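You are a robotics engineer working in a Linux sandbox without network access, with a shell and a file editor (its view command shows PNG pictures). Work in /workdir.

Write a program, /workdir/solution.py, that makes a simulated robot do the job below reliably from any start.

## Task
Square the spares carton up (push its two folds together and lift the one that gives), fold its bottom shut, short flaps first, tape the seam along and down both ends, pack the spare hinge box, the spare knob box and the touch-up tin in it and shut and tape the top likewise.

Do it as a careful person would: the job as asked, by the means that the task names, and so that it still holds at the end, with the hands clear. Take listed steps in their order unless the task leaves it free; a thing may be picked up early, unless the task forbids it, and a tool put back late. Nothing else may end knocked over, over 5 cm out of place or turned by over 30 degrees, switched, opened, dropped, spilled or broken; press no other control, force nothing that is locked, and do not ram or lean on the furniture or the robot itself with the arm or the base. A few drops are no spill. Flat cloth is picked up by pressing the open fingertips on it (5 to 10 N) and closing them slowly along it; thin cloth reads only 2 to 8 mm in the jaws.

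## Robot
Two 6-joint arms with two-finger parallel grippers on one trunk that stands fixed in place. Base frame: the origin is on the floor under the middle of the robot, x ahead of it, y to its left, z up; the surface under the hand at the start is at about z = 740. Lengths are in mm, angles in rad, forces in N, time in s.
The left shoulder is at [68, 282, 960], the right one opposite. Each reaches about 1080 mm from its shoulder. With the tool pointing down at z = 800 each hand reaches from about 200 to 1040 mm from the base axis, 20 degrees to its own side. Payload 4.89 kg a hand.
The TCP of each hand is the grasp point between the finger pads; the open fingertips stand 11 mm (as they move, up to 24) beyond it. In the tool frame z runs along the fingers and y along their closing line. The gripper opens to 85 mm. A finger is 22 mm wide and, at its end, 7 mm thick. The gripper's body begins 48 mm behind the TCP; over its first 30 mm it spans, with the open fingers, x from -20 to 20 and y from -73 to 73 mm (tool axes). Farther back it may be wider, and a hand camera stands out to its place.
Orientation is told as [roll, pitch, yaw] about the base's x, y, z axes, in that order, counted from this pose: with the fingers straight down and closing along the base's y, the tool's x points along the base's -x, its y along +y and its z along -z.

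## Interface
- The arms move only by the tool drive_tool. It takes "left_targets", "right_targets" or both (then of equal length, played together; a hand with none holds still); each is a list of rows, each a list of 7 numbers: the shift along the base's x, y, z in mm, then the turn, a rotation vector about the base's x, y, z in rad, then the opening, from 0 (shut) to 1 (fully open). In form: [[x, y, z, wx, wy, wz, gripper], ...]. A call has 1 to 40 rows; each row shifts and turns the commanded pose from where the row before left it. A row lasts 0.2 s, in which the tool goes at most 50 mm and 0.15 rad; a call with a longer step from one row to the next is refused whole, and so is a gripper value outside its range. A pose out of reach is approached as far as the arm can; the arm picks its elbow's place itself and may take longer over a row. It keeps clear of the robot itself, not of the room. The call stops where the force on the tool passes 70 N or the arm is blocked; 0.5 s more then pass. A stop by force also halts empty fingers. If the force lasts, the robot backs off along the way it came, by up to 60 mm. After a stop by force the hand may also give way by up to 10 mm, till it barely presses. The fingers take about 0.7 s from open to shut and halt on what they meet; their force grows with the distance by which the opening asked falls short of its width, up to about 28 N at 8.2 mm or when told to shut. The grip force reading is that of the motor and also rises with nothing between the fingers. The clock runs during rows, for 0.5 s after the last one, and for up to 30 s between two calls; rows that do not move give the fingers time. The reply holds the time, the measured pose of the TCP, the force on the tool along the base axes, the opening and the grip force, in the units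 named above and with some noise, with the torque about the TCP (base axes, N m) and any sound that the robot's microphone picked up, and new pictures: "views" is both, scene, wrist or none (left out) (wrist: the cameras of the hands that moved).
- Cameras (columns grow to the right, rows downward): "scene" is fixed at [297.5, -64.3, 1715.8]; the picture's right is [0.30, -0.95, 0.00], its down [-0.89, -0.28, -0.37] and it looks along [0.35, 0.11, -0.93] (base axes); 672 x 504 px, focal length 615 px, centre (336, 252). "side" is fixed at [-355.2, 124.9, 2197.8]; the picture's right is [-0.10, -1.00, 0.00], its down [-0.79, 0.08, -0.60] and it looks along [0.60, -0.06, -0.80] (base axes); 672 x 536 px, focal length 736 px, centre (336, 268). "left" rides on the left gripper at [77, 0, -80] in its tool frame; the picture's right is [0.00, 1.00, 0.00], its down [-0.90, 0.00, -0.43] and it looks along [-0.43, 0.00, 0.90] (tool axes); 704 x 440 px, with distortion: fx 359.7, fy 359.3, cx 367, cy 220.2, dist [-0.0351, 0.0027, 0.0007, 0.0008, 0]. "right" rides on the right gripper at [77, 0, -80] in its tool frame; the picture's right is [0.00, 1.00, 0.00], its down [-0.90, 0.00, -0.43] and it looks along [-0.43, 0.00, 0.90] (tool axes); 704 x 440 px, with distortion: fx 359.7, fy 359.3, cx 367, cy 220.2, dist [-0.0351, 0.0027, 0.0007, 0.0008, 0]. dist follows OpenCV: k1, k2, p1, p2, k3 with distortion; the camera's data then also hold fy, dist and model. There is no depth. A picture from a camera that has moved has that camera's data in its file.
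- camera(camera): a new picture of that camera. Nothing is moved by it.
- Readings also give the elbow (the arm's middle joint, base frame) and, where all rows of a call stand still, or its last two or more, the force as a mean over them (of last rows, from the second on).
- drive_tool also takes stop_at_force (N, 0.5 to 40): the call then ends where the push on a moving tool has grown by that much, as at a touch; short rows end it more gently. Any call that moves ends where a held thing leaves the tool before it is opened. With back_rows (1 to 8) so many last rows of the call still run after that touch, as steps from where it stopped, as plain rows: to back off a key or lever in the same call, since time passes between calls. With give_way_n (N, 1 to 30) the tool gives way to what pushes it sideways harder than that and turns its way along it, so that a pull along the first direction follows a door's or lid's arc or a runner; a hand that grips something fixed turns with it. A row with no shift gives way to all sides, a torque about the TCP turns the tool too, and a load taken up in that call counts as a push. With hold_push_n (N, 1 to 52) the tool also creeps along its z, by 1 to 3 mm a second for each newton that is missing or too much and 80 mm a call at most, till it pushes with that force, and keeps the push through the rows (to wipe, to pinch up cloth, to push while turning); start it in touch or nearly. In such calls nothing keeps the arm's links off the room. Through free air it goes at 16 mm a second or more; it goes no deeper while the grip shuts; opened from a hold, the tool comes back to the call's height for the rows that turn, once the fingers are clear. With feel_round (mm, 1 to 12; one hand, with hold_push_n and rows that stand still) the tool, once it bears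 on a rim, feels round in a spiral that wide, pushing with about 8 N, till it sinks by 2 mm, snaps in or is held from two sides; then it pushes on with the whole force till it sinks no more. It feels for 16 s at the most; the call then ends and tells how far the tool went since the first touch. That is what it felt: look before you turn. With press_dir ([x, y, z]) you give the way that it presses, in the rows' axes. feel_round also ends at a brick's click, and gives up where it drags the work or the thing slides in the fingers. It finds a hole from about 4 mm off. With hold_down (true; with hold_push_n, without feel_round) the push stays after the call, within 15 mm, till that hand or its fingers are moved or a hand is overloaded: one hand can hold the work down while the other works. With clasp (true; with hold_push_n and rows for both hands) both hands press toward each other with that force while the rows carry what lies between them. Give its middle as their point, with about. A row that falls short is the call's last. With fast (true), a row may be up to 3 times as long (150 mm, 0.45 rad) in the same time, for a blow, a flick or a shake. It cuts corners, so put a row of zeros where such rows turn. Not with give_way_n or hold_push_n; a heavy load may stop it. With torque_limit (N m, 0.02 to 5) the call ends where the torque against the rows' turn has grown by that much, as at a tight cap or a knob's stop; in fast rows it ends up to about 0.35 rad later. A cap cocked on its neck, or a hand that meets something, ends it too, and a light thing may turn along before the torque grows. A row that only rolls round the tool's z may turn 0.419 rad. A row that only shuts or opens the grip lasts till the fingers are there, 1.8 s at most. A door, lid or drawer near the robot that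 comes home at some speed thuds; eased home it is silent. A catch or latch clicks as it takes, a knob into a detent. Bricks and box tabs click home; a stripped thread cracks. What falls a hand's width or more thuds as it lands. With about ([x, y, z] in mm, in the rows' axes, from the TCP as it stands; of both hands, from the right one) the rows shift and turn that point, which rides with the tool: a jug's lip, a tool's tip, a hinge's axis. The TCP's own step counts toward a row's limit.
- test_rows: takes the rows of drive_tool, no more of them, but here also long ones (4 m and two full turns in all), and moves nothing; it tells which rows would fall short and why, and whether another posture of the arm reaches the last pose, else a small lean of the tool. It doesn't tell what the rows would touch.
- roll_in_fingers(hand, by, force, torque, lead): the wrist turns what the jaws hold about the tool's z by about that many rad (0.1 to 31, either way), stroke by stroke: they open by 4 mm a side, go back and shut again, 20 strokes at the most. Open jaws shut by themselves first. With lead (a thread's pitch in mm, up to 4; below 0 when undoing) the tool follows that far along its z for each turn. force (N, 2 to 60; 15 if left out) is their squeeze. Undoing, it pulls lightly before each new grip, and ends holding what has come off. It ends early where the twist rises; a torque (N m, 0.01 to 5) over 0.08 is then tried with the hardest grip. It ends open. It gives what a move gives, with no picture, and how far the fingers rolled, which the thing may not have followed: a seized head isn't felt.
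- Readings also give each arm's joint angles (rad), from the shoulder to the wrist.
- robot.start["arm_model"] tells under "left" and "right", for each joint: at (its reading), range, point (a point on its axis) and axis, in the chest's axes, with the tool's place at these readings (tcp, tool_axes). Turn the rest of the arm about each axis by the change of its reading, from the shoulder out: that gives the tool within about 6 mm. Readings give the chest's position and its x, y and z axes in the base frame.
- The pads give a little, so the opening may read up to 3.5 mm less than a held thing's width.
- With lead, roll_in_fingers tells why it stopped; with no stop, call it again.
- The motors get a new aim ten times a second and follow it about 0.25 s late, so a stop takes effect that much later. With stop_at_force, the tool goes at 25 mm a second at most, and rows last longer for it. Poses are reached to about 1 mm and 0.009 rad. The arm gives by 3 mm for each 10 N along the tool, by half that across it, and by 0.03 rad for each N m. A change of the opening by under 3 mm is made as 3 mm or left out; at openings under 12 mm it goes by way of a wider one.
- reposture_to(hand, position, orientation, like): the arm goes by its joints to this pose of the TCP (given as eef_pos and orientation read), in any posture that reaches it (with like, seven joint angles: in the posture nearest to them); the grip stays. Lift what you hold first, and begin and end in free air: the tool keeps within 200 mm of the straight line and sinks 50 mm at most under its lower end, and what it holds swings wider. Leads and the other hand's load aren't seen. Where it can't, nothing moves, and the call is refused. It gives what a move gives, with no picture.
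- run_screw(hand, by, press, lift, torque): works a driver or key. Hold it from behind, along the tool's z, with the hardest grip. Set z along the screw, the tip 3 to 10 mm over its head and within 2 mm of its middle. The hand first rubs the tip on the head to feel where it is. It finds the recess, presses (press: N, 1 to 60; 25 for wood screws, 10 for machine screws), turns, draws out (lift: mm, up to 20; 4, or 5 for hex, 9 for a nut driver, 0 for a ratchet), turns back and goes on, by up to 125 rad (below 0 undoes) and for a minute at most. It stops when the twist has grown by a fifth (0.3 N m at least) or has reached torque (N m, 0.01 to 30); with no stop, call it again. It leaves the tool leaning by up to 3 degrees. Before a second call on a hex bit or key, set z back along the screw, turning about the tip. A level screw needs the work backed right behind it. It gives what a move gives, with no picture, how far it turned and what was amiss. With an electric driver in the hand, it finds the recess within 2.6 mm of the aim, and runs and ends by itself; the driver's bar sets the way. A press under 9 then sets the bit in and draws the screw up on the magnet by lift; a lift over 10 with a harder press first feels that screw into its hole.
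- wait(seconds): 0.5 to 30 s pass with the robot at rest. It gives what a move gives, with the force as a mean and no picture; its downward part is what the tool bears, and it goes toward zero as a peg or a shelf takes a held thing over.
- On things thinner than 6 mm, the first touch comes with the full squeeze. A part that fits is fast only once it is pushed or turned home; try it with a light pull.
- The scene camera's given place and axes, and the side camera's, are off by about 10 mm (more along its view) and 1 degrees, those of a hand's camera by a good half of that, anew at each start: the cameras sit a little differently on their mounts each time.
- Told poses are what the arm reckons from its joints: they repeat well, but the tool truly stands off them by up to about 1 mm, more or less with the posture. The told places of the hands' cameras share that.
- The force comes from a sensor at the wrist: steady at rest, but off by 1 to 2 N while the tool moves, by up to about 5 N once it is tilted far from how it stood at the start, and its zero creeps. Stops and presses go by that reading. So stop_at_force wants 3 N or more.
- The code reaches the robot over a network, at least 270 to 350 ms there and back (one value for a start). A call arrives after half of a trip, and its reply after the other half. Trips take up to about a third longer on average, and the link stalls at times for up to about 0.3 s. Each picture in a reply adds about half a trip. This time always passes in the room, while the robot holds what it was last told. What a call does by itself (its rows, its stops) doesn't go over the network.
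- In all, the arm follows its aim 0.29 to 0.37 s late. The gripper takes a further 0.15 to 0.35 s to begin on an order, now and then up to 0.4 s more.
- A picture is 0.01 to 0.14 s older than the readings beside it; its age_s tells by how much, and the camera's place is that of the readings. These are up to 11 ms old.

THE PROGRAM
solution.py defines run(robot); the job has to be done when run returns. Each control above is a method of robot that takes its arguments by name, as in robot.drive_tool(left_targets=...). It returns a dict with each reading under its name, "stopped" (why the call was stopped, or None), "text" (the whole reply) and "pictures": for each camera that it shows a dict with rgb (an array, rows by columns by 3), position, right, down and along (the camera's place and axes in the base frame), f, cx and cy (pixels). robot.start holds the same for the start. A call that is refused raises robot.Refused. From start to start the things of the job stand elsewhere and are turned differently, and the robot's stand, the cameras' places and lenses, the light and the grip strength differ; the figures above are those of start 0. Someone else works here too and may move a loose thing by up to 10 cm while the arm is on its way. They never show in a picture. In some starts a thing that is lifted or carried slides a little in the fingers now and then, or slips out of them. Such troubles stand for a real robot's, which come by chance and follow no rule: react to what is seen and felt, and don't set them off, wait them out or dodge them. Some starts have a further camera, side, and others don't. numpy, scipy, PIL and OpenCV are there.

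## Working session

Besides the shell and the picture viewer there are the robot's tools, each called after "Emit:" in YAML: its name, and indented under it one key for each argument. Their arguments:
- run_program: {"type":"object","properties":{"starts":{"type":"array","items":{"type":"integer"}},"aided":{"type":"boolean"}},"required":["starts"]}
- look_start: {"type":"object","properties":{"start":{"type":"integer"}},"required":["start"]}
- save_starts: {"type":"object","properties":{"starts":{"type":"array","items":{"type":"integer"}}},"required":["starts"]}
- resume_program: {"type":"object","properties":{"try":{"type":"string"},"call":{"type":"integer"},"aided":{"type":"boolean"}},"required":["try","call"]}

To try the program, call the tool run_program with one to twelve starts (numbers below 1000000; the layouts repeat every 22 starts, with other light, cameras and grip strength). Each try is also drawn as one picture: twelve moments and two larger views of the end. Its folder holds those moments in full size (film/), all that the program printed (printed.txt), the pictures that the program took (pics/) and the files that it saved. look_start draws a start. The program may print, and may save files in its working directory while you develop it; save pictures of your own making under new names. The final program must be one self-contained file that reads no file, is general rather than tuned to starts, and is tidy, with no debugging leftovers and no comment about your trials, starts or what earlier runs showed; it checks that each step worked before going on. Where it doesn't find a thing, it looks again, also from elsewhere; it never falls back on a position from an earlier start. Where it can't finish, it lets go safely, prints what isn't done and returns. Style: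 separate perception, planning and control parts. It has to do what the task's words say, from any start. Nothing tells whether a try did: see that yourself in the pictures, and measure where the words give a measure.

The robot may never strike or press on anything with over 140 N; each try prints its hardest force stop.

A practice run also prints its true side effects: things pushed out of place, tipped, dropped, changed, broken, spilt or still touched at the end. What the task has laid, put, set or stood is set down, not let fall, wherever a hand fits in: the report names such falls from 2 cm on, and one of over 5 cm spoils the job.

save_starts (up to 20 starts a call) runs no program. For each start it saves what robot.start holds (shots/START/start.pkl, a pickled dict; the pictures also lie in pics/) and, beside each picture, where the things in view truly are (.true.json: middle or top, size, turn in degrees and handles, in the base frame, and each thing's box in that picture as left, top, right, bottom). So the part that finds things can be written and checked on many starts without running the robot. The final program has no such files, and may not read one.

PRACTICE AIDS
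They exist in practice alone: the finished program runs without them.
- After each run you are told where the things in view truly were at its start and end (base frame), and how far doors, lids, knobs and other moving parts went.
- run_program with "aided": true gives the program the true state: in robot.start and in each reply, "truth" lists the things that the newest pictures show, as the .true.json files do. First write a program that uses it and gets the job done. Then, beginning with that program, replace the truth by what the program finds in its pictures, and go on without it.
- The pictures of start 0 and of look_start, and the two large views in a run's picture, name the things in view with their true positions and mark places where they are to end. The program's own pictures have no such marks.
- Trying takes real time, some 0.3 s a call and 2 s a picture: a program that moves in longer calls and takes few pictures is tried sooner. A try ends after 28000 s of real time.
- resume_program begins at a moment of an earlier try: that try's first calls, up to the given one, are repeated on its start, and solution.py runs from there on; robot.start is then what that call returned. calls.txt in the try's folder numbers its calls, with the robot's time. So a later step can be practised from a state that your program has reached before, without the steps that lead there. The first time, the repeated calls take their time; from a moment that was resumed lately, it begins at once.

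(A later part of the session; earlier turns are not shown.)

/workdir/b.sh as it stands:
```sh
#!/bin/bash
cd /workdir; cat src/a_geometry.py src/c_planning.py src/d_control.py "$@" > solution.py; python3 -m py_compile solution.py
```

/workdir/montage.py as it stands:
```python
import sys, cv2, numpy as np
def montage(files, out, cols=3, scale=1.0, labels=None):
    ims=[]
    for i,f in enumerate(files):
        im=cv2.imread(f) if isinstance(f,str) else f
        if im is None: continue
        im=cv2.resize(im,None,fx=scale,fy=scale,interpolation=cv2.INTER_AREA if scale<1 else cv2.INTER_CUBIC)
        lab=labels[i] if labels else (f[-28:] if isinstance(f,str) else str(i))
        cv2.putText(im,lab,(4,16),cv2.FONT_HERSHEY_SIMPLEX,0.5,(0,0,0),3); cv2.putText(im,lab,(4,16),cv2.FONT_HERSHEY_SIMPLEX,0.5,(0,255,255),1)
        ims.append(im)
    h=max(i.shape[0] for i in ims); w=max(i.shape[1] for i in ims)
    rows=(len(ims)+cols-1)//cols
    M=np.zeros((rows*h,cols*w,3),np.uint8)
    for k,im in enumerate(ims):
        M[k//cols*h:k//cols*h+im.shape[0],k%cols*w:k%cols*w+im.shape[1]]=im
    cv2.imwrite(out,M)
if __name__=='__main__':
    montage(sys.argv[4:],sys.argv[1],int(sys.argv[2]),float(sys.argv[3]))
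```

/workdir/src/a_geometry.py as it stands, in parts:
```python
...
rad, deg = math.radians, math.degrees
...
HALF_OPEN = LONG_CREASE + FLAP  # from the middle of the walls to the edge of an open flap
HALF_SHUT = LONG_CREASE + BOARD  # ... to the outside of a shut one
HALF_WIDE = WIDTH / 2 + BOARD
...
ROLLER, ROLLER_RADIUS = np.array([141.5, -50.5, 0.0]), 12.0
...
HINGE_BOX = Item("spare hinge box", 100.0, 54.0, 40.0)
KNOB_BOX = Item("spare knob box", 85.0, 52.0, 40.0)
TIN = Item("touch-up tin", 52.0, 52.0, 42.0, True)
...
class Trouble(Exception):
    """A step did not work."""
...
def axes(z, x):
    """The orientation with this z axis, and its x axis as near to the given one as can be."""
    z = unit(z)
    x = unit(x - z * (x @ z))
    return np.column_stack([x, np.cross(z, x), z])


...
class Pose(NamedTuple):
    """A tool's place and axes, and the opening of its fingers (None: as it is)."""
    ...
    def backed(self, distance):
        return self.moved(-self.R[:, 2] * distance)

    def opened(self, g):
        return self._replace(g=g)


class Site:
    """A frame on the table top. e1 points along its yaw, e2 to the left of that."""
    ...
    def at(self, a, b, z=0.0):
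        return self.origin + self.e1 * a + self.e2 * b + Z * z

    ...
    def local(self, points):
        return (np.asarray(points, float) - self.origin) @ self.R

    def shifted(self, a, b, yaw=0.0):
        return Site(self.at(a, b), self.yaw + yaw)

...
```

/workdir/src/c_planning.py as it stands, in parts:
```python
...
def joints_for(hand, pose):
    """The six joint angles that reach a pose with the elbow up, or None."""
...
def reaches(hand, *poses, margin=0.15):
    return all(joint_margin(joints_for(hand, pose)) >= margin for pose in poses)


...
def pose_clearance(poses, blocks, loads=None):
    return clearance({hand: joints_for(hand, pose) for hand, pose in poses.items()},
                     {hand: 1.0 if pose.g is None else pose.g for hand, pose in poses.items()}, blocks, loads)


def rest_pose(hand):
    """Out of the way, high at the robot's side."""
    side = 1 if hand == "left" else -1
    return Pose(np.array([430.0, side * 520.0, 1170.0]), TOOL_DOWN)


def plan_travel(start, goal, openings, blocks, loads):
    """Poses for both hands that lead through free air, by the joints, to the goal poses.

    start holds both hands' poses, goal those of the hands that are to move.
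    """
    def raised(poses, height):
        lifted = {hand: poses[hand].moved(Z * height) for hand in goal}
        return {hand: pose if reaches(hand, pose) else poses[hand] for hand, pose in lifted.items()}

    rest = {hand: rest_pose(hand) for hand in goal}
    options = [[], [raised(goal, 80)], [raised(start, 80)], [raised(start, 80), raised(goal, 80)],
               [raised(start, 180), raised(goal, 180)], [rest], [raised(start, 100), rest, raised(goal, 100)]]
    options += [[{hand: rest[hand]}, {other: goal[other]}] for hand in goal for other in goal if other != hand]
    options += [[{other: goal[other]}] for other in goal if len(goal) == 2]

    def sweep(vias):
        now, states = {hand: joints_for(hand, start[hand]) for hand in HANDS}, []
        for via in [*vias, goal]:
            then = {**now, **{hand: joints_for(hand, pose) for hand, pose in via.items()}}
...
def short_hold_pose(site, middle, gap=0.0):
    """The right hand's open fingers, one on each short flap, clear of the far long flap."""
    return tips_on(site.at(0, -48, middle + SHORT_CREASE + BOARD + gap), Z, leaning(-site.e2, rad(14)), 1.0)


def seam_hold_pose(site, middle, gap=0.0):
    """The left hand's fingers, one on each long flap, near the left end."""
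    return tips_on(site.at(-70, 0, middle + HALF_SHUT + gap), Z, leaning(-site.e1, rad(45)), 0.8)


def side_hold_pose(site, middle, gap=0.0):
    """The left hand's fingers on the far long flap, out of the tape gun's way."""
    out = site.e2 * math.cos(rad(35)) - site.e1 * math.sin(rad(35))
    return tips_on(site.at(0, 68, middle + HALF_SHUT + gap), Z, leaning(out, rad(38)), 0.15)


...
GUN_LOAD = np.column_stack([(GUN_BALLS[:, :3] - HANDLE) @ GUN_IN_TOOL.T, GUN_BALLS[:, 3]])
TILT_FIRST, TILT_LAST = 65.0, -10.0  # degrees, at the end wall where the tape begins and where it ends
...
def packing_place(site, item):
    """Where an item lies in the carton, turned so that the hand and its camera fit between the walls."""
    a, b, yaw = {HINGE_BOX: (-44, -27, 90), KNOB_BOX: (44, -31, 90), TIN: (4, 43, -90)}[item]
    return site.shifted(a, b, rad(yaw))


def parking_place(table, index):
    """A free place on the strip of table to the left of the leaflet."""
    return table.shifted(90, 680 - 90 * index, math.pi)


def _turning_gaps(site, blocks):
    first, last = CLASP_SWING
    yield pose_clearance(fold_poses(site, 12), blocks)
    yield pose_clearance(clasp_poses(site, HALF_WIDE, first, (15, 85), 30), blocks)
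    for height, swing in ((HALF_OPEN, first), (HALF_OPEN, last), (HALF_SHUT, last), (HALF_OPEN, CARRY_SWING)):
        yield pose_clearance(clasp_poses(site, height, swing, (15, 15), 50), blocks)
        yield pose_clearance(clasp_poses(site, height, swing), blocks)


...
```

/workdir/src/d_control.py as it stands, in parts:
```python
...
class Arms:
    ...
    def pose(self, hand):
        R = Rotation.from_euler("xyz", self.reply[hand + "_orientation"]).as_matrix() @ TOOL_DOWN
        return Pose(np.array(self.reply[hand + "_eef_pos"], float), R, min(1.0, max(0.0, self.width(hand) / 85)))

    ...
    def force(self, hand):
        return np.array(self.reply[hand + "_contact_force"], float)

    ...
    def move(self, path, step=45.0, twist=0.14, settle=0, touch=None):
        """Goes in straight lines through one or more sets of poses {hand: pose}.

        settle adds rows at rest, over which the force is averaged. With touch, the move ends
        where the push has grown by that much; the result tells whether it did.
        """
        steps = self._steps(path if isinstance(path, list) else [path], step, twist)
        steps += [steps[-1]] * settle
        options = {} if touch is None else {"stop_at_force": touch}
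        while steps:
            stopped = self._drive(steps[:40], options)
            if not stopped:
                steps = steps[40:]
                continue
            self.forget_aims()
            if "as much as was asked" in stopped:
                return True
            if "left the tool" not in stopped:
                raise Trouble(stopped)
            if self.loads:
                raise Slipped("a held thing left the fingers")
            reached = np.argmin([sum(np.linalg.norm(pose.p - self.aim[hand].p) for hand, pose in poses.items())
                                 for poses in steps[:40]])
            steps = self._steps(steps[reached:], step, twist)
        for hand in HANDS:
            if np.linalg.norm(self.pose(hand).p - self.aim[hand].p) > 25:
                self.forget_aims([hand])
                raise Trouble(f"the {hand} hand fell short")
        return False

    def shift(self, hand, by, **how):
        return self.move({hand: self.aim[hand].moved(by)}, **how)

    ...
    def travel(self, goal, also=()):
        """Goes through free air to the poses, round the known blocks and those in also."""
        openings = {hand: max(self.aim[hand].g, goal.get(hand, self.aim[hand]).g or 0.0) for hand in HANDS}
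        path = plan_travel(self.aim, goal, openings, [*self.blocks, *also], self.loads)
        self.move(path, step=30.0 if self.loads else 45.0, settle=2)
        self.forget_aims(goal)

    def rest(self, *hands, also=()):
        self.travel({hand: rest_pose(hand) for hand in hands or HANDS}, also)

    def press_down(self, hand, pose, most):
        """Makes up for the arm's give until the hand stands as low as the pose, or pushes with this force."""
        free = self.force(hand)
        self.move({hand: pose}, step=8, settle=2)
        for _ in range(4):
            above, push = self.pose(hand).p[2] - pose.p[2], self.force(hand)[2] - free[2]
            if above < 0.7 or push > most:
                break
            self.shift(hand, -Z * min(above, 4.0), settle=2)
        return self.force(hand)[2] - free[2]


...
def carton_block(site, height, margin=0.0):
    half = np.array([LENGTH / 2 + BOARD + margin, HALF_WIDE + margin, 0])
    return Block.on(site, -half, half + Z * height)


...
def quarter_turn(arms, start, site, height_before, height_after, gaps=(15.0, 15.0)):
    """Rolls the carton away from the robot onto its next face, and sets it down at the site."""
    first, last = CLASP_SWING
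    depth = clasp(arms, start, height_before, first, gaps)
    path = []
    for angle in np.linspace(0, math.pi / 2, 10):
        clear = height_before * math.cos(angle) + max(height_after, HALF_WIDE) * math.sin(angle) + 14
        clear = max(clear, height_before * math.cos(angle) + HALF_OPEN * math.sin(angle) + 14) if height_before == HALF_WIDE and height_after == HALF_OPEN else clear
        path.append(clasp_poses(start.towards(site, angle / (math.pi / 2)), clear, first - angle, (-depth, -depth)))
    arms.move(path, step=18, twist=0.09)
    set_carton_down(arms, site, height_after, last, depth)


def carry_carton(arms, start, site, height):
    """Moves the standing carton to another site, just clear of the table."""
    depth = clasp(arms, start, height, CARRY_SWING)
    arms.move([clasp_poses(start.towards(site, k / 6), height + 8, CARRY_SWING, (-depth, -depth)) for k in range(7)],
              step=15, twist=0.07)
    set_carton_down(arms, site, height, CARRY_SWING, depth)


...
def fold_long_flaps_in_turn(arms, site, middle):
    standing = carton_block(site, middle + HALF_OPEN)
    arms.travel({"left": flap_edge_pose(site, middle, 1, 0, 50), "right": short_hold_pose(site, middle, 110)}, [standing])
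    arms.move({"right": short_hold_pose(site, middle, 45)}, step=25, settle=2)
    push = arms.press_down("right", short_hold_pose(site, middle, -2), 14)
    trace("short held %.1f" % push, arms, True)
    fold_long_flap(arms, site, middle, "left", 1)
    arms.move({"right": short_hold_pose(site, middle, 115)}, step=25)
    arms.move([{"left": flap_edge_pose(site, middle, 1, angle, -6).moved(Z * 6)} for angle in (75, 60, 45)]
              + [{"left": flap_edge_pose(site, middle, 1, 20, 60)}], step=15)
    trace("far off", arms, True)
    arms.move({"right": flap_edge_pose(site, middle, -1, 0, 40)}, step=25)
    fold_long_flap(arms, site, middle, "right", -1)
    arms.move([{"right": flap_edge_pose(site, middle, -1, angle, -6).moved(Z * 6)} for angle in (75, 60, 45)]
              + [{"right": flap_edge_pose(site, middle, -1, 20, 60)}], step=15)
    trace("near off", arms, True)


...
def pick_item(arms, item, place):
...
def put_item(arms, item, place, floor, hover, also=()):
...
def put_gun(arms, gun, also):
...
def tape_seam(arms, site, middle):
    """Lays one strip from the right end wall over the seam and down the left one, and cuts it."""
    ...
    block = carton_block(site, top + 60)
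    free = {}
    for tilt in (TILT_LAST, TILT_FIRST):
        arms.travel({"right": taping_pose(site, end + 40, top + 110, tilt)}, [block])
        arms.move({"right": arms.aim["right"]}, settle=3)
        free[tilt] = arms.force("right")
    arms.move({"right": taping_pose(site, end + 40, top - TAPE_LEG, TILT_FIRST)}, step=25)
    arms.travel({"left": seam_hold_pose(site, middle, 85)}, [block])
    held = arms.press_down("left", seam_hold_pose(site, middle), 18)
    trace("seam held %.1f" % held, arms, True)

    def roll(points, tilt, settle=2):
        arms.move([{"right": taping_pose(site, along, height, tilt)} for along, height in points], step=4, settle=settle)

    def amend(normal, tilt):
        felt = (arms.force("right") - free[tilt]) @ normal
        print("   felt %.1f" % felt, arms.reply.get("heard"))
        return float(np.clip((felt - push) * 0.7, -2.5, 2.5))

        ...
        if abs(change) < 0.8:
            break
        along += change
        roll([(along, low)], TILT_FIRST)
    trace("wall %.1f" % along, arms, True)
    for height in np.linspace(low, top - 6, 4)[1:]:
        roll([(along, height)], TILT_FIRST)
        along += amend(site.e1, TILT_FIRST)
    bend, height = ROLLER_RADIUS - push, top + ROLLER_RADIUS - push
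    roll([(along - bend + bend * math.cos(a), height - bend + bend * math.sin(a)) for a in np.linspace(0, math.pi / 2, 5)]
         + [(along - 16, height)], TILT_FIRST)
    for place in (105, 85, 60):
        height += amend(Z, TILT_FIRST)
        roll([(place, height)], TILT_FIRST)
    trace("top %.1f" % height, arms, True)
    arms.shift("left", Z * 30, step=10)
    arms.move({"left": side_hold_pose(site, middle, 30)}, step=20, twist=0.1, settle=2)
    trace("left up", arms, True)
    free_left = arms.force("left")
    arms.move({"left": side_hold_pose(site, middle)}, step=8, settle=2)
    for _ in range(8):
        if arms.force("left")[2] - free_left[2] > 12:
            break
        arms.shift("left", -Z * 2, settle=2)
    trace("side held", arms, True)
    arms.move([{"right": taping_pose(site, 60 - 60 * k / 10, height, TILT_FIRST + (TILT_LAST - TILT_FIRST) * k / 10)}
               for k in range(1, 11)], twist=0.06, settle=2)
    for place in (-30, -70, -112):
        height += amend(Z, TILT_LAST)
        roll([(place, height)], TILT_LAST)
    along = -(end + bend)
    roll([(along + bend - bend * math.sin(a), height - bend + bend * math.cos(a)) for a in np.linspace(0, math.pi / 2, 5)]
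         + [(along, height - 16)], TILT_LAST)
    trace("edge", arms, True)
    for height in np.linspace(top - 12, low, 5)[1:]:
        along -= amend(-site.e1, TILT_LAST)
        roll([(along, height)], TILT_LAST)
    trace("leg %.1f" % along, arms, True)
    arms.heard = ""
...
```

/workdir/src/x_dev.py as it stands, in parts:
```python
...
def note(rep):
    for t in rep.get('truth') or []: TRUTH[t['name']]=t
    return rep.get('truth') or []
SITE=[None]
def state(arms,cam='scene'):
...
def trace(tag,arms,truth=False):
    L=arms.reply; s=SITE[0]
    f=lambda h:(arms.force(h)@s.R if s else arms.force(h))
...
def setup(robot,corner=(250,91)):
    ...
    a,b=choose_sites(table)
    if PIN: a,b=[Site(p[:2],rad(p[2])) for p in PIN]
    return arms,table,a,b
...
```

```bash
cd /workdir; python3 - <<'EOF'
s=open('/workdir/src/d_control.py').read()
s=s.replace('''            if self.loads:
''','''            if any(f"({hand} hand)" in stopped for hand in self.loads):
''')
a=s.index("    def press_down"); b=s.index("# =====",a)
s=s[:a]+'''    def press_down(self, hand, pose, push):
        """Goes to the pose and on downward until the hand pushes with this force; tells how deep it got."""
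        free = self.force(hand)
        self.move({hand: pose}, step=8, settle=2)
        for _ in range(8):
            missing = push - (self.force(hand)[2] - free[2])
            if missing < 1:
                break
            self.shift(hand, -Z * min(0.6 * missing, 3.0), settle=2)
        return pose.p[2] - self.pose(hand).p[2]


'''+s[b:]
s=s.replace('''    held = arms.press_down("left", seam_hold_pose(site, middle), 18)''','''    held = arms.press_down("left", seam_hold_pose(site, middle, -6), 17)''')
s=s.replace('''    push = arms.press_down("right", short_hold_pose(site, middle, -2), 14)
    trace("short held %.1f" % push, arms, True)''','''    arms.move({"right": short_hold_pose(site, middle, -4)}, step=8, settle=2)
    trace("short held", arms, True)''')
a=s.index("    bend, height = ROLLER_RADIUS"); b=s.index('    trace("top %.1f"',a)
s=s[:a]+'''    bend = ROLLER_RADIUS - 2
    corner = along - bend
    for angle in np.radians([0, 25, 50, 75, 90]):
        roll([(corner + bend * math.cos(angle), top + bend * math.sin(angle))], TILT_FIRST)
        bend += amend(site.e1 * math.cos(angle) + Z * math.sin(angle), TILT_FIRST) / 2
    height = top + bend
    for place in (115, 100, 80, 60):
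        height += amend(Z, TILT_FIRST)
        roll([(place, height)], TILT_FIRST)
'''+s[b:]
a=s.index("    free_left = arms.force"); b=s.index('    trace("side held"',a)
s=s[:a]+'''    arms.press_down("left", side_hold_pose(site, middle), 14)
'''+s[b:]
s=s.replace("along = -(end + bend)","bend = ROLLER_RADIUS - 2\n    along = -(end + bend)")
s=s.replace('''print("   felt %.1f" % felt, arms.reply.get("heard"))''','''print("[%.1f" % felt, (arms.force("right") - free[tilt]) @ site.R, (arms.reply.get("heard") or "") + "]", end=" ")''')
open('/workdir/src/d_control.py','w').write(s)
EOF
cat > dev/f4.py <<'EOF'
PIN=[(575.3,-36.3,-65),(561.1,-22.1,-37)]
def run(robot):
    arms,table,A,B=setup(robot); C=SITE[0]=B.shifted(-.9,-.2); arms.loads['right']=GUN_LOAD; arms.aim['right']=arms.aim['right'].opened(0)
    gun=Site((976,-327),rad(55))
    tape_seam(arms,C,HALF_OPEN)
    put_gun(arms,gun,[carton_block(C,200)])
    print([t['name'] for t in note(robot.camera(camera='scene'))])
EOF
./b.sh src/x_dev.py dev/f4.py; sed -n '86,100p' runs/029_start0/calls.txt
```

```text
86 233.4 s drive_tool
87 234.8 s drive_tool
88 235.1 s camera
89 244.3 s drive_tool
90 246.6 s drive_tool
91 248.6 s drive_tool
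92 250.4 s drive_tool
93 252.4 s drive_tool
94 261.8 s drive_tool
95 267.4 s drive_tool
96 269.3 s drive_tool
97 273.1 s drive_tool
98 274.9 s drive_tool
99 277.5 s drive_tool
100 282.7 s drive_tool
```

Emit:
resume_program:
  try: "029_start0"
  call: 93
  aided: true

```text
start 0: the program ran to its end; ended at 406 s after 61 calls; force stops 0; side effects: none; picture: runs/030_start0/film.png
truly, at the start (base frame, mm): spares carton middle [661.0, -25.0, 742.0], turned -45.0 degrees; spare hinge box middle [373.0, 82.0, 760.0], turned -129.0 degrees; spares carton inside top [630.0, -56.0, 828.0], turned -45.0 degrees; spare knob box middle [511.0, 282.0, 760.0], turned -81.0 degrees; touch-up tin middle [511.0, 137.0, 761.0], turned 68.0 degrees; spares carton back bottom flap middle [715.0, -211.0, 752.0], turned to 0.0 degrees (shut 90.0, open 0.0); spares carton back wall middle [781.0, -145.0, 752.0], turned to 178.0 degrees (shut 90.0, open 0.0); spares carton front bottom flap middle [595.0, -91.0, 742.0], turned to 0.0 degrees (shut 90.0, open 0.0); spares carton left bottom flap middle [573.0, -64.0, 749.0], turned to 0.0 degrees (shut 90.0, open 0.0); spares carton back top flap middle [848.0, -79.0, 752.0], turned to 0.0 degrees (shut 90.0, open 0.0); spares carton left wall middle [636.0, 0.0, 749.0], turned to 2.0 degrees (shut 90.0, open 0.0); red tape gun middle [976.0, -327.0, 769.0], turned 55.0 degrees; spares carton front top flap middle [727.0, 42.0, 742.0], turned to 0.0 degrees (shut 90.0, open 0.0); spares carton left top flap middle [700.0, 64.0, 749.0], turned to 0.0 degrees (shut 90.0, open 0.0)
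truly, at the end (base frame, mm): spares carton middle [509.0, -89.0, 876.0], turned -36.0 degrees; spare hinge box middle [668.0, 381.0, 760.0], turned 135.0 degrees; spares carton inside top [561.0, -19.0, 921.0], turned -36.0 degrees; spare knob box middle [796.0, 508.0, 760.0], turned -45.0 degrees; touch-up tin middle [731.0, 446.0, 761.0], turned 68.0 degrees; spares carton back bottom flap middle [590.0, 13.0, 927.0], turned to 90.3 degrees (shut 90.0, open 0.0); red tape gun middle [976.0, -327.0, 769.0], turned 55.0 degrees; spares carton left bottom flap middle [499.0, 25.0, 923.0], turned to 90.6 degrees (shut 90.0, open 0.0); spares carton back wall middle [616.0, 48.0, 876.0], turned to 91.6 degrees (shut 90.0, open 0.0); spares carton front bottom flap middle [535.0, -54.0, 927.0], turned to 90.3 degrees (shut 90.0, open 0.0); spares carton right bottom flap middle [627.0, -66.0, 923.0], turned to 90.3 degrees (shut 90.0, open 0.0); spares carton left wall middle [465.0, 52.0, 876.0], turned to 88.4 degrees (shut 90.0, open 0.0); spares carton right wall middle [661.0, -92.0, 876.0], turned to 88.4 degrees (shut 90.0, open 0.0); spares carton back top flap middle [615.0, 47.0, 783.0], turned to 1.4 degrees (shut 90.0, open 0.0); earplugs middle [1100.0, -619.0, 755.0], turned -40.0 degrees; spares carton left top flap middle [465.0, 52.0, 787.0], turned to -0.0 degrees (shut 90.0, open 0.0)
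truly, parts that move: spares carton back bottom flap turns from 90 (shut) to 0 (open) degrees: 0 at the start, 0 to 90.3 on the way, 90.3 at the end; spares carton back wall turns from 90 (shut) to 0 (open) degrees: 178 at the start, 91.6 to 178 on the way, 91.6 at the end; spares carton front bottom flap turns from 90 (shut) to 0 (open) degrees: 0 at the start, 0 to 90.3 on the way, 90.3 at the end; spares carton left bottom flap turns from 90 (shut) to 0 (open) degrees: 0 at the start, 0 to 164.1 on the way, 90.6 at the end; spares carton back top flap turns from 90 (shut) to 0 (open) degrees: 0 at the start, 0 to 1.4 on the way, 1.4 at the end; spares carton left wall turns from 90 (shut) to 0 (open) degrees: 2 at the start, 2 to 88.4 on the way, 88.4 at the end; spares carton front top flap turns from 90 (shut) to 0 (open) degrees: 0 at the start, 0 to 0.9 on the way, 0.5 at the end; spares carton left top flap turns from 90 (shut) to 0 (open) degrees: 0 at the start, 0 to 0 on the way, -0 at the end
seam held -2.4 t290 |l F[ 3.1 -0.5 18.9] e[0.6 0.3 8.3] w70 |r F[-0.5 -0.2 -2.4] e[ 0.  -0.5  0.6] w23 c[  0.8 -86.2 136. ] y0 t90 bbf=90 fbf=90 lbf=91 lw=88 rbf=90
[0.9 [ 0.9 -0.5  0.5] ] [0.8 [ 0.8 -0.2  0.2] ] [2.0 [ 2.  -0.2  0.5] ] [2.6 [ 2.6 -0.3  0.8] ] [3.5 [ 3.5 -0.2  1. ] ] wall 133.4 t300 |l F[ 1.9 -1.1 19.1] e[0.7 0.6 8.2] w70 |r F[ 2.7 -0.4 -2. ] e[ 0.7 -0.5  0.1] w23 c[  0.8 -86.2 136. ] y0 t90 bbf=90 fbf=90 lbf=91 lw=88 rbf=90
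[2.6 [ 2.6 -0.4 -0.4] ] [4.2 [ 4.2 -0.4 -0.1] ] [3.5 [ 3.5 -0.6  0.3] ] [3.6 [3.6 0.1 1.5] ] [0.6 [ 0.6 -0.1  0.3] ] [3.2 [ 2.8 -0.3  1.8] ] [4.8 [ 3.7 -0.4  4. ] rip] [4.3 [ 2.  -0.3  4.3] ] [4.3 [ 2.  -0.3  4.3] ] [4.2 [ 1.1 -0.7  4.2] ] [5.2 [1.5 0.1 5.2] ] [3.9 [ 1.2 -0.1  3.9] rip] top 198.2 t326 |l F[ 1.8 -0.8 18.8] e[0.6 0.6 8.2] w70 |r F[ 0.7 -0.3  3.1] e[-0.5 -1.6  0.9] w23 c[  0.2 -85.4 136. ] y0 t90 bbf=90 fbf=90 lbf=91 lw=88 rbf=90
left up t333 |l F[ 0.6 -0.6  0. ] e[-0.6  0.2 -0.2] w13 |r F[-0.2 -0.4 -2.2] e[-0.1  0.2  0.4] w23 c[  0.8 -86.2 136. ] y0 t90 bbf=90 fbf=90 lbf=91 lw=88 rbf=90
side held t340 |l F[-1.8 -0.6 16.4] e[-0.4  0.5  6.7] w13 |r F[-0.1 -0.3 -2.6] e[-0.5 -0.   0.6] w23 c[  0.8 -86.2 136. ] y0 t90 bbf=90 fbf=90 lbf=91 lw=88 rbf=90
[2.1 [ 1.1 -0.   2.1] rip, rip] [2.9 [ 1.1 -0.   2.9] ] [6.4 [1.4 0.  6.4] rip, rip] edge t362 |l F[-1.2 -0.2 16.1] e[-0.3  0.7  6.7] w13 |r F[-0.2 -0.5 -1.6] e[-0.9  0.8  0.8] w23 c[  0.2 -85.4 136. ] y0 t90 bbf=90 fbf=90 lbf=91 lw=88 rbf=90
[-0.5 [0.5 0.4 0.2] ] [1.4 [-1.4  0.1  0.2] ] [3.1 [-3.1  0.1  0.1] ] [3.3 [-3.3 -0.3  0.6] rip] leg -127.0 t371 |l F[-0.4 -0.1 16. ] e[-0.2  0.7  6.7] w13 |r F[-4.8 -0.8 -1.2] e[-2.4  0.4  0.6] w23 c[  0.8 -86.2 136. ] y0 t90 bbf=90 fbf=90 lbf=91 lw=88 rbf=90
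cut -2 snap t374 |l F[ 0.2 -0.1 15.9] e[0.  0.6 6.7] w13 |r F[-6.  -0.9 -1.6] e[-2.1  0.   0.8] w23 c[  0.8 -86.2 136. ] y0 t90 bbf=90 fbf=90 lbf=91 lw=88 rbf=90
gun down t402 |l F[0.6 0.4 1. ] e[0. 0. 0.] w13 |r F[-0.1 -0.4  0. ] e[0. 0. 0.] w23 
['spares carton', 'spare hinge box', 'spares carton inside', 'spare knob box', 'touch-up tin', 'spares carton back bottom flap', 'red tape gun', 'spares carton left bottom flap', 'spares carton back wall', 'spares carton front bottom flap', 'spares carton right bottom flap', 'spares carton left wall', 'spares carton right wall', 'spares carton back top flap', 'earplugs', 'spares carton left top flap']
```

View /workdir/runs/030_start0/film.png

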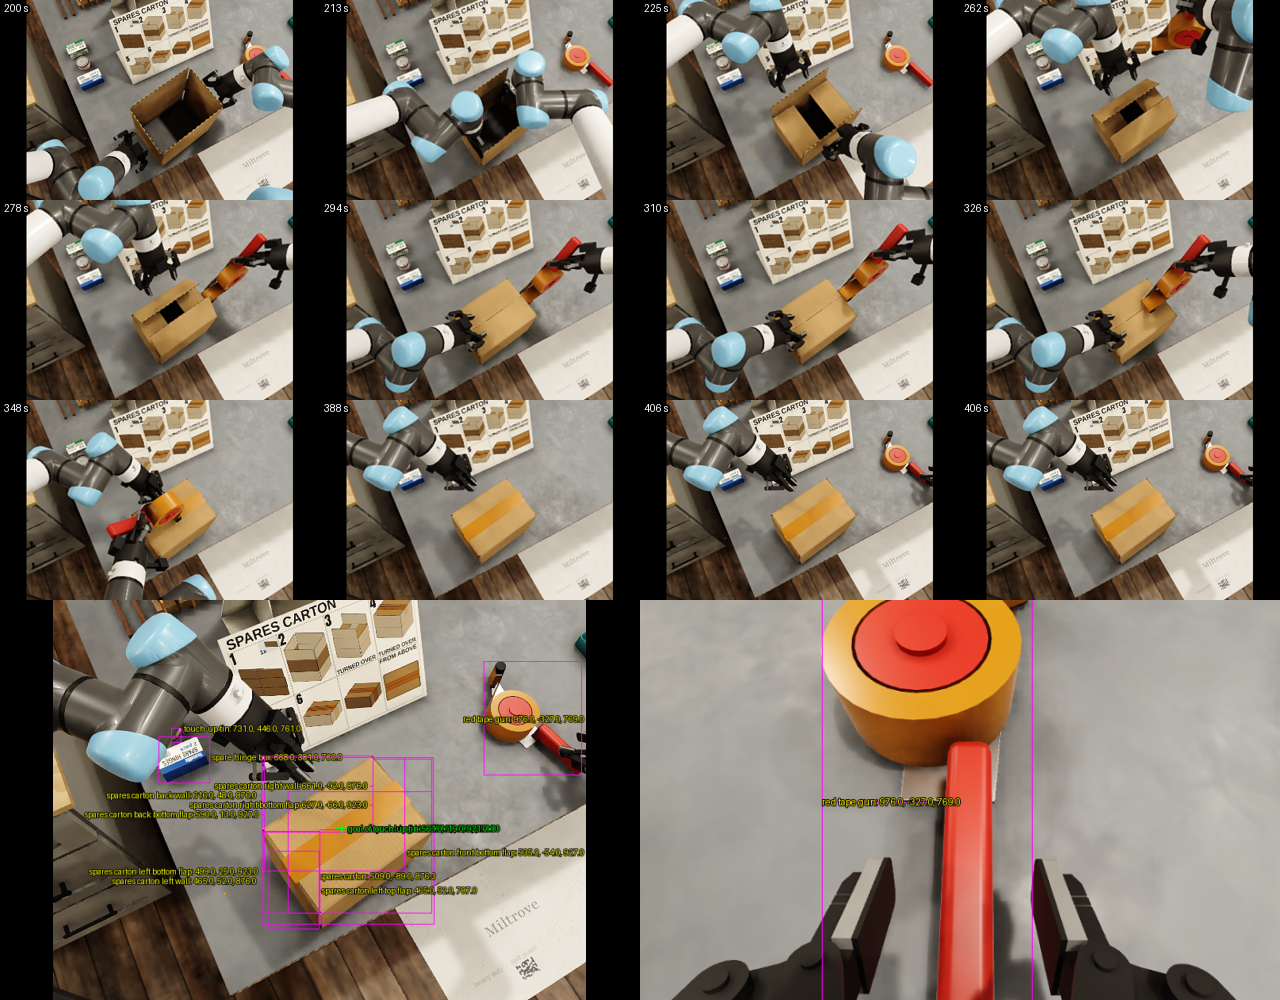

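```bash
cd /workdir; tail -5 runs/030_start0/calls.txt; ls runs/030_start0/pics | tail
```

```text
150 399.1 s drive_tool
151 401.7 s drive_tool
152 403.8 s drive_tool
153 405.6 s drive_tool
154 405.9 s camera
167_side.json
167_side.png
174_side.json
174_side.png
180_side.json
180_side.png
182_side.json
182_side.png
192_scene.json
192_scene.png
```

```bash
cd /workdir
python3 - <<'EOF'
s=open('/workdir/src/d_control.py').read()
a=s.index("        clear = height_before"); b=s.index("        path.append(clasp_poses",a)
s=s[:a]+"        clear = height_before * math.cos(angle) + height_after * math.sin(angle) + 14\n"+s[b:]
open('/workdir/src/d_control.py','w').write(s)
s=open('/workdir/src/c_planning.py').read()
s=s.replace('''def _turning_gaps''','''CAMERA_PLACE = np.array([77.0, 0.0, -80.0])  # of a hand's camera, in the tool's frame
CAMERA_AXES = axes((-0.43, 0.0, 0.903), Y)


def look_pose(eye, target, right):
    """The pose that puts the hand's camera at eye, looking at target, with this way to the picture's right."""
    R = axes(target - eye, right) @ CAMERA_AXES.T
    return Pose(eye - R @ CAMERA_PLACE, R, 1.0)


def _turning_gaps''',1)
open('/workdir/src/c_planning.py','w').write(s)
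EOF
cat > dev/f5.py <<'EOF'
PIN=[(575.3,-36.3,-65),(561.1,-22.1,-37)]
def run(robot):
    arms,table,A,B=setup(robot); C=SITE[0]=B.shifted(0,0); blk=[carton_block(C,200)]
    arms.travel({'left':look_pose(C.at(-300,0,330),C.at(-120,0,160),-C.e2),'right':look_pose(C.at(260,-60,350),C.at(120,0,160),C.e2)},blk)
    print([t for t in note(robot.camera(camera='left')) if 'tape' in t['name']]); robot.camera(camera='right')
    SITE[0]=A; carry_carton(arms,C,A,HALF_OPEN); trace('carried',arms,True)
    quarter_turn(arms,A,A,HALF_OPEN,HALF_WIDE); trace('q1',arms,True)
    quarter_turn(arms,A,A,HALF_WIDE,HALF_SHUT); trace('q2',arms,True)
    SITE[0]=B; carry_carton(arms,A,B,HALF_SHUT); trace('carried',arms,True)
    blk=[carton_block(B,HALF_SHUT+HALF_OPEN)]
    arms.rest('right',also=blk)
    for i,item in ((2,HINGE_BOX),(1,TIN),(0,KNOB_BOX)):
        arms.blocks+=blk; pick_item(arms,item,parking_place(table,i)); arms.blocks.pop()
        put_item(arms,item,packing_place(B,item),7 if not item.is_round else 3.5,215,blk)
        r=note(robot.camera(camera='left')); print([(t['name'],B.local(t['centre']),t['tilt']) for t in r if t['name']==item.name],state(arms))
EOF
./b.sh src/x_dev.py dev/f5.py
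```

```text
(no output)
```

Emit:
resume_program:
  try: "030_start0"
  call: 153
  aided: true

```text
start 0: the program crashed; ended at 419 s after 2 calls; force stops 0; side effects: none; picture: runs/031_start0/film.png
truly, at the start (base frame, mm): spares carton middle [661.0, -25.0, 742.0], turned -45.0 degrees; spare hinge box middle [373.0, 82.0, 760.0], turned -129.0 degrees; spares carton inside top [630.0, -56.0, 828.0], turned -45.0 degrees; spare knob box middle [511.0, 282.0, 760.0], turned -81.0 degrees; touch-up tin middle [511.0, 137.0, 761.0], turned 68.0 degrees; spares carton back bottom flap middle [715.0, -211.0, 752.0], turned to 0.0 degrees (shut 90.0, open 0.0); spares carton back wall middle [781.0, -145.0, 752.0], turned to 178.0 degrees (shut 90.0, open 0.0); spares carton front bottom flap middle [595.0, -91.0, 742.0], turned to 0.0 degrees (shut 90.0, open 0.0); spares carton left bottom flap middle [573.0, -64.0, 749.0], turned to 0.0 degrees (shut 90.0, open 0.0); spares carton back top flap middle [848.0, -79.0, 752.0], turned to 0.0 degrees (shut 90.0, open 0.0); spares carton left wall middle [636.0, 0.0, 749.0], turned to 2.0 degrees (shut 90.0, open 0.0); red tape gun middle [976.0, -327.0, 769.0], turned 55.0 degrees; spares carton front top flap middle [727.0, 42.0, 742.0], turned to 0.0 degrees (shut 90.0, open 0.0); spares carton left top flap middle [700.0, 64.0, 749.0], turned to 0.0 degrees (shut 90.0, open 0.0)
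truly, at the end (base frame, mm): spares carton middle [509.0, -89.0, 876.0], turned -36.0 degrees; spare hinge box middle [668.0, 381.0, 760.0], turned 135.0 degrees; spares carton inside top [561.0, -19.0, 921.0], turned -36.0 degrees; spare knob box middle [796.0, 508.0, 760.0], turned -45.0 degrees; touch-up tin middle [731.0, 446.0, 761.0], turned 68.0 degrees; spares carton left wall middle [465.0, 52.0, 876.0], turned to 88.4 degrees (shut 90.0, open 0.0); spares carton left bottom flap middle [499.0, 25.0, 923.0], turned to 90.6 degrees (shut 90.0, open 0.0); spares carton right wall middle [661.0, -92.0, 876.0], turned to 88.4 degrees (shut 90.0, open 0.0); spares carton right bottom flap middle [627.0, -66.0, 923.0], turned to 90.3 degrees (shut 90.0, open 0.0); spares carton left top flap middle [465.0, 52.0, 787.0], turned to -0.0 degrees (shut 90.0, open 0.0); spares carton back bottom flap middle [590.0, 13.0, 927.0], turned to 90.3 degrees (shut 90.0, open 0.0); spares carton back wall middle [616.0, 48.0, 876.0], turned to 91.6 degrees (shut 90.0, open 0.0); spares carton front bottom flap middle [535.0, -54.0, 927.0], turned to 90.3 degrees (shut 90.0, open 0.0); spares carton right top flap middle [661.0, -93.0, 787.0], turned to 0.0 degrees (shut 90.0, open 0.0); spares carton back top flap middle [615.0, 47.0, 783.0], turned to 1.4 degrees (shut 90.0, open 0.0); spares carton front top flap middle [510.0, -89.0, 783.0], turned to 0.4 degrees (shut 90.0, open 0.0)
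truly, parts that move: spares carton back bottom flap turns from 90 (shut) to 0 (open) degrees: 0 at the start, 0 to 90.3 on the way, 90.3 at the end; spares carton back wall turns from 90 (shut) to 0 (open) degrees: 178 at the start, 91.6 to 178 on the way, 91.6 at the end; spares carton front bottom flap turns from 90 (shut) to 0 (open) degrees: 0 at the start, 0 to 90.3 on the way, 90.3 at the end; spares carton left bottom flap turns from 90 (shut) to 0 (open) degrees: 0 at the start, 0 to 90.6 on the way, 90.6 at the end; spares carton back top flap turns from 90 (shut) to 0 (open) degrees: 0 at the start, 0 to 1.4 on the way, 1.4 at the end; spares carton left wall turns from 90 (shut) to 0 (open) degrees: 2 at the start, 2 to 88.4 on the way, 88.4 at the end; spares carton front top flap turns from 90 (shut) to 0 (open) degrees: 0 at the start, 0 to 0.9 on the way, 0.4 at the end; spares carton left top flap turns from 90 (shut) to 0 (open) degrees: 0 at the start, 0 to 0 on the way, -0 at the end
Traceback (most recent call last):
  File "solution.py", line 980, in run
    arms.travel({'left':look_pose(C.at(-300,0,330),C.at(-120,0,160),-C.e2),'right':look_pose(C.at(260,-60,350),C.at(120,0,160),C.e2)},blk)
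    ~~~~~~~~~~~^^^^^^^^^^^^^^^^^^^^^^^^^^^^^^^^^^^^^^^^^^^^^^^^^^^^^^^^^^^^^^^^^^^^^^^^^^^^^^^^^^^^^^^^^^^^^^^^^^^^^^^^^^^^^^^^^^^^^^^^^^^
  File "solution.py", line 634, in travel
    self.move(path, step=30.0 if self.loads else 45.0, settle=2)
    ~~~~~~~~~^^^^^^^^^^^^^^^^^^^^^^^^^^^^^^^^^^^^^^^^^^^^^^^^^^^
  File "solution.py", line 621, in move
    raise Trouble(f"the {hand} hand fell short")
<run_path>.Trouble: the left hand fell short
```

```bash
cd /workdir; cat > /tmp/ld.py <<'EOF'
import numpy as np
for f in 'a_geometry c_planning d_control x_dev'.split(): exec(open(f'/workdir/src/{f}.py').read())
np.set_printoptions(precision=2,suppress=True,linewidth=200)
EOF
python3 - <<'EOF'
exec(open('/tmp/ld.py').read())
C=Site((561.1,-22.1),rad(-37))
g={'left':look_pose(C.at(-300,0,330),C.at(-120,0,160),-C.e2),'right':look_pose(C.at(260,-60,350),C.at(120,0,160),C.e2)}
for h in g: print(h,g[h].p,g[h].R[:,2],joints_for(h,g[h]))
print(pose_clearance(g,[]))
print(joints_for('left',side_hold_pose(C,HALF_OPEN,30).backed(60)))
EOF
python3 montage.py v/m.png 2 1 runs/031_start0/film/11*.png runs/031_start0/film/10*.png
```

```text
left [363.41 126.87 972.14] [ 0.76 -0.57 -0.31] [0.16 0.5  2.89 4.61 1.11 2.98]
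right [ 722.48 -186.34  986.98] [-0.56  0.7  -0.45] [-0.09  0.93  0.74  0.73  0.87  0.22]
-4.03355012379969
[ 0.11  0.25  1.72  2.03  0.91 -1.47]
```

View /workdir/v/m.png

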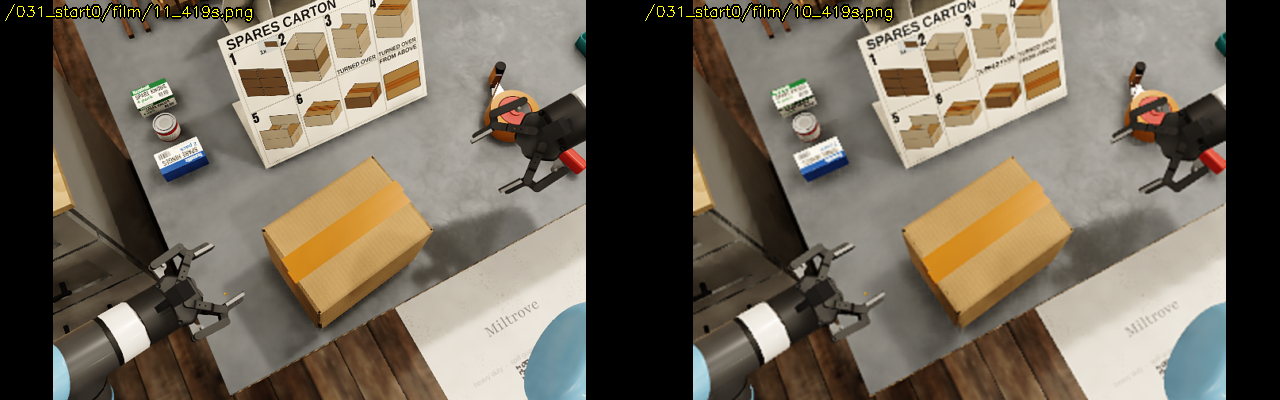

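```bash
cd /workdir; python3 - <<'EOF'
s=open('/workdir/src/c_planning.py').read()
s=s.replace('''    rest = {hand: rest_pose(hand) for hand in goal}
''','''    if not all(reaches(hand, pose, margin=0.03) for hand, pose in goal.items()):
        raise Trouble("a pose is out of reach")
    rest = {hand: rest_pose(hand) for hand in goal}
''')
open('/workdir/src/c_planning.py','w').write(s)
exec(open('/tmp/ld.py').read())
C=Site((561.1,-22.1),rad(-37))
g={'left':look_pose(C.at(-290,30,340),C.at(-130,0,140),C.e2),'right':look_pose(C.at(290,-60,340),C.at(130,0,140),-C.e2)}
for h in g: print(h,g[h].p,g[h].R[:,2],joints_for(h,g[h]))
print(pose_clearance(g,[carton_block(C,200)]))
EOF
sed -i "s/look_pose(C.at(-300,0,330),C.at(-120,0,160),-C.e2)/look_pose(C.at(-290,30,340),C.at(-130,0,140),C.e2)/; s/look_pose(C.at(260,-60,350),C.at(120,0,160),C.e2)/look_pose(C.at(290,-60,340),C.at(130,0,140),-C.e2)/" dev/f5.py; ./b.sh src/x_dev.py dev/f5.py
```

```text
left [ 414.28  110.76 1020.25] [ 0.12 -0.22 -0.97] [ 0.34 -0.17  2.11  2.13  1.4  -0.36]
right [ 697.98 -170.29 1021.86] [-0.05  0.29 -0.96] [ 0.07  0.43  1.37  1.77  1.27 -2.31]
85.08616307102832
```

Emit:
resume_program:
  try: "030_start0"
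  call: 153
  aided: true

```text
start 0: the program crashed; ended at 586 s after 68 calls; force stops 1, the hardest at 77 N; side effects: sp paint is still touched; picture: runs/032_start0/film.png
truly, at the start (base frame, mm): spares carton middle [661.0, -25.0, 742.0], turned -45.0 degrees; spare hinge box middle [373.0, 82.0, 760.0], turned -129.0 degrees; spares carton inside top [630.0, -56.0, 828.0], turned -45.0 degrees; spare knob box middle [511.0, 282.0, 760.0], turned -81.0 degrees; touch-up tin middle [511.0, 137.0, 761.0], turned 68.0 degrees; spares carton back bottom flap middle [715.0, -211.0, 752.0], turned to 0.0 degrees (shut 90.0, open 0.0); spares carton back wall middle [781.0, -145.0, 752.0], turned to 178.0 degrees (shut 90.0, open 0.0); spares carton front bottom flap middle [595.0, -91.0, 742.0], turned to 0.0 degrees (shut 90.0, open 0.0); spares carton left bottom flap middle [573.0, -64.0, 749.0], turned to 0.0 degrees (shut 90.0, open 0.0); spares carton back top flap middle [848.0, -79.0, 752.0], turned to 0.0 degrees (shut 90.0, open 0.0); spares carton left wall middle [636.0, 0.0, 749.0], turned to 2.0 degrees (shut 90.0, open 0.0); red tape gun middle [976.0, -327.0, 769.0], turned 55.0 degrees; spares carton front top flap middle [727.0, 42.0, 742.0], turned to 0.0 degrees (shut 90.0, open 0.0); spares carton left top flap middle [700.0, 64.0, 749.0], turned to 0.0 degrees (shut 90.0, open 0.0)
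truly, at the end (base frame, mm): spares carton middle [595.0, 94.0, 793.0], turned -41.0 degrees; spare hinge box middle [501.0, 18.0, 773.0], turned 56.0 degrees; spares carton inside top [538.0, 29.0, 748.0], turned -41.0 degrees; spare knob box middle [796.0, 508.0, 760.0], turned -45.0 degrees; touch-up tin middle [595.0, 9.0, 809.0], turned 167.0 degrees; spares carton right wall middle [631.0, -53.0, 792.0], turned to 88.5 degrees (shut 90.0, open 0.0); spares carton right bottom flap middle [598.0, -25.0, 746.0], turned to 89.7 degrees (shut 90.0, open 0.0); spares carton front bottom flap middle [567.0, 62.0, 742.0], turned to 89.9 degrees (shut 90.0, open 0.0); spares carton right top flap middle [632.0, -53.0, 882.0], turned to -1.3 degrees (shut 90.0, open 0.0); spares carton front top flap middle [591.0, 89.0, 886.0], turned to 8.8 degrees (shut 90.0, open 0.0); spares carton back bottom flap middle [512.0, -6.0, 742.0], turned to 90.0 degrees (shut 90.0, open 0.0); spares carton back wall middle [484.0, -39.0, 792.0], turned to 91.5 degrees (shut 90.0, open 0.0); spares carton back top flap middle [484.0, -39.0, 886.0], turned to -0.2 degrees (shut 90.0, open 0.0); spares carton left bottom flap middle [481.0, 80.0, 746.0], turned to 89.7 degrees (shut 90.0, open 0.0); spares carton left wall middle [448.0, 108.0, 792.0], turned to 88.5 degrees (shut 90.0, open 0.0); spares carton left top flap middle [448.0, 108.0, 882.0], turned to 0.0 degrees (shut 90.0, open 0.0)
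truly, parts that move: spares carton back bottom flap turns from 90 (shut) to 0 (open) degrees: 0 at the start, 0 to 90.3 on the way, 90 at the end; spares carton back wall turns from 90 (shut) to 0 (open) degrees: 178 at the start, 91.5 to 178 on the way, 91.5 at the end; spares carton front bottom flap turns from 90 (shut) to 0 (open) degrees: 0 at the start, 0 to 90.3 on the way, 89.9 at the end; spares carton left bottom flap turns from 90 (shut) to 0 (open) degrees: 0 at the start, 0 to 90.6 on the way, 89.7 at the end; spares carton back top flap turns from 90 (shut) to 0 (open) degrees: 0 at the start, -0.2 to 1.4 on the way, -0.2 at the end; spares carton left wall turns from 90 (shut) to 0 (open) degrees: 2 at the start, 2 to 88.5 on the way, 88.5 at the end; spares carton front top flap turns from 90 (shut) to 0 (open) degrees: 0 at the start, 0 to 8.8 on the way, 8.8 at the end; spares carton left top flap turns from 90 (shut) to 0 (open) degrees: 0 at the start, 0 to 0 on the way, 0 at the end
 w69 
down True 91.2 t456 |l F[-1.9  0.1  0.3] e[0. 0. 0.] w68 |r F[ 1.2  1.8 -1. ] e[0. 0. 0.] w68 
q1 t460 |l F[1.7 0.8 0.4] e[ 1.7  0.2 -0.1] w68 |r F[-1.6  1.3 -0.4] e[-0.8 -0.6  0.3] w68 c[ -0.9   1.2 175. ] y0 t180 bbf=90 fbf=90 lbf=90 lw=88 rbf=90
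clasp 3 t478 |l F[-9.2  0.2  3.6] e[-2.1  0.9  0.5] w69 |r F[ 8.  -1.3  1.7] e[ 3.8 -0.5 -0.4] w69 
over t485 |l F[-7.1  2.1 -1.2] e[-2.4  0.7 -0.5] w69 |r F[ 5.7 -0.5  0.4] e[3.5 0.2 0.2] w69 
down True 52.9 t487 |l F[-2.5  0.8  0.4] e[0. 0. 0.] w68 |r F[ 0.8  1.3 -0.7] e[0. 0. 0.] w68 
q2 t490 |l F[0.8 0.7 0.7] e[ 2.2 -1.1  0.9] w68 |r F[-1.6  1.2 -0.5] e[-1.3 -0.5  0.5] w68 c[-0.5 87.1 52. ] y0 t90 bbf=90 fbf=90 lbf=90 lw=88 rbf=90
clasp 4 t503 |l F[-9.   6.1  1. ] e[-2.4  2.1  0. ] w69 |r F[ 8.6 -6.6  0.3] e[ 3.  -2.9 -0.2] w69 
over t508 |l F[-12.    1.3   1. ] e[-3.   0.2 -0.2] w69 |r F[10.6 -1.8 -1.3] e[ 4.4 -0.7  0.1] w69 
down True 53.8 t510 |l F[-5.4 -0.   2.8] e[0. 0. 0.] w69 |r F[3.  0.  0.1] e[0. 0. 0.] w69 
carried t514 |l F[-1.1 -0.8  0.7] e[ 2.6 -0.1  0. ] w68 |r F[-0.6  0.8  0.4] e[-1.4  0.4  0.3] w68 c[-0.1 86.4 52. ] y0 t90 bbf=90 fbf=90 lbf=90 lw=88 rbf=90
grip t534 |l F[-0.9 -1.1  1.1] e[-0.   0.4 -0.6] w53 |r F[ 0.3  0.6 -0.2] e[0.1 0.1 0. ] w68 
over t552 |l F[-0.5 -0.1 -0.5] e[0.2 0.5 0.6] w53 |r F[ 0.4  0.4 -0.4] e[0.1 0.1 0. ] w68 
put True t554 |l F[-0.7 -0.4  0.3] e[0. 0. 0.] w53 |r F[0.5 0.4 0. ] e[0. 0. 0.] w68 
[('spare hinge box', array([-43.9, -26.7,  27. ]), 0)] c[-0.1 86.4 52. ] y0 t90 bbf=90 fbf=90 lbf=90 lw=88 rbf=90
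grip t571 |l F[-0.7 -0.7  1.2] e[0.5 0.2 1. ] w52 |r F[ 0.5  0.1 -0.3] e[0. 0. 0.] w68 
Traceback (most recent call last):
  File "solution.py", line 992, in run
    put_item(arms,item,packing_place(B,item),7 if not item.is_round else 3.5,215,blk)
    ~~~~~~~~^^^^^^^^^^^^^^^^^^^^^^^^^^^^^^^^^^^^^^^^^^^^^^^^^^^^^^^^^^^^^^^^^^^^^^^^^
  File "solution.py", line 837, in put_item
    arms.move({"left": grasp.moved(Z * 10)}, step=15, settle=2)
    ~~~~~~~~~^^^^^^^^^^^^^^^^^^^^^^^^^^^^^^^^^^^^^^^^^^^^^^^^^^
  File "solution.py", line 614, in move
    raise Trouble(stopped)
<run_path>.Trouble: stopped in row 16 (left hand): the force on the tool passed its limit at 77 N (the readings are from after the stop); the commanded pose is now the measured one
```

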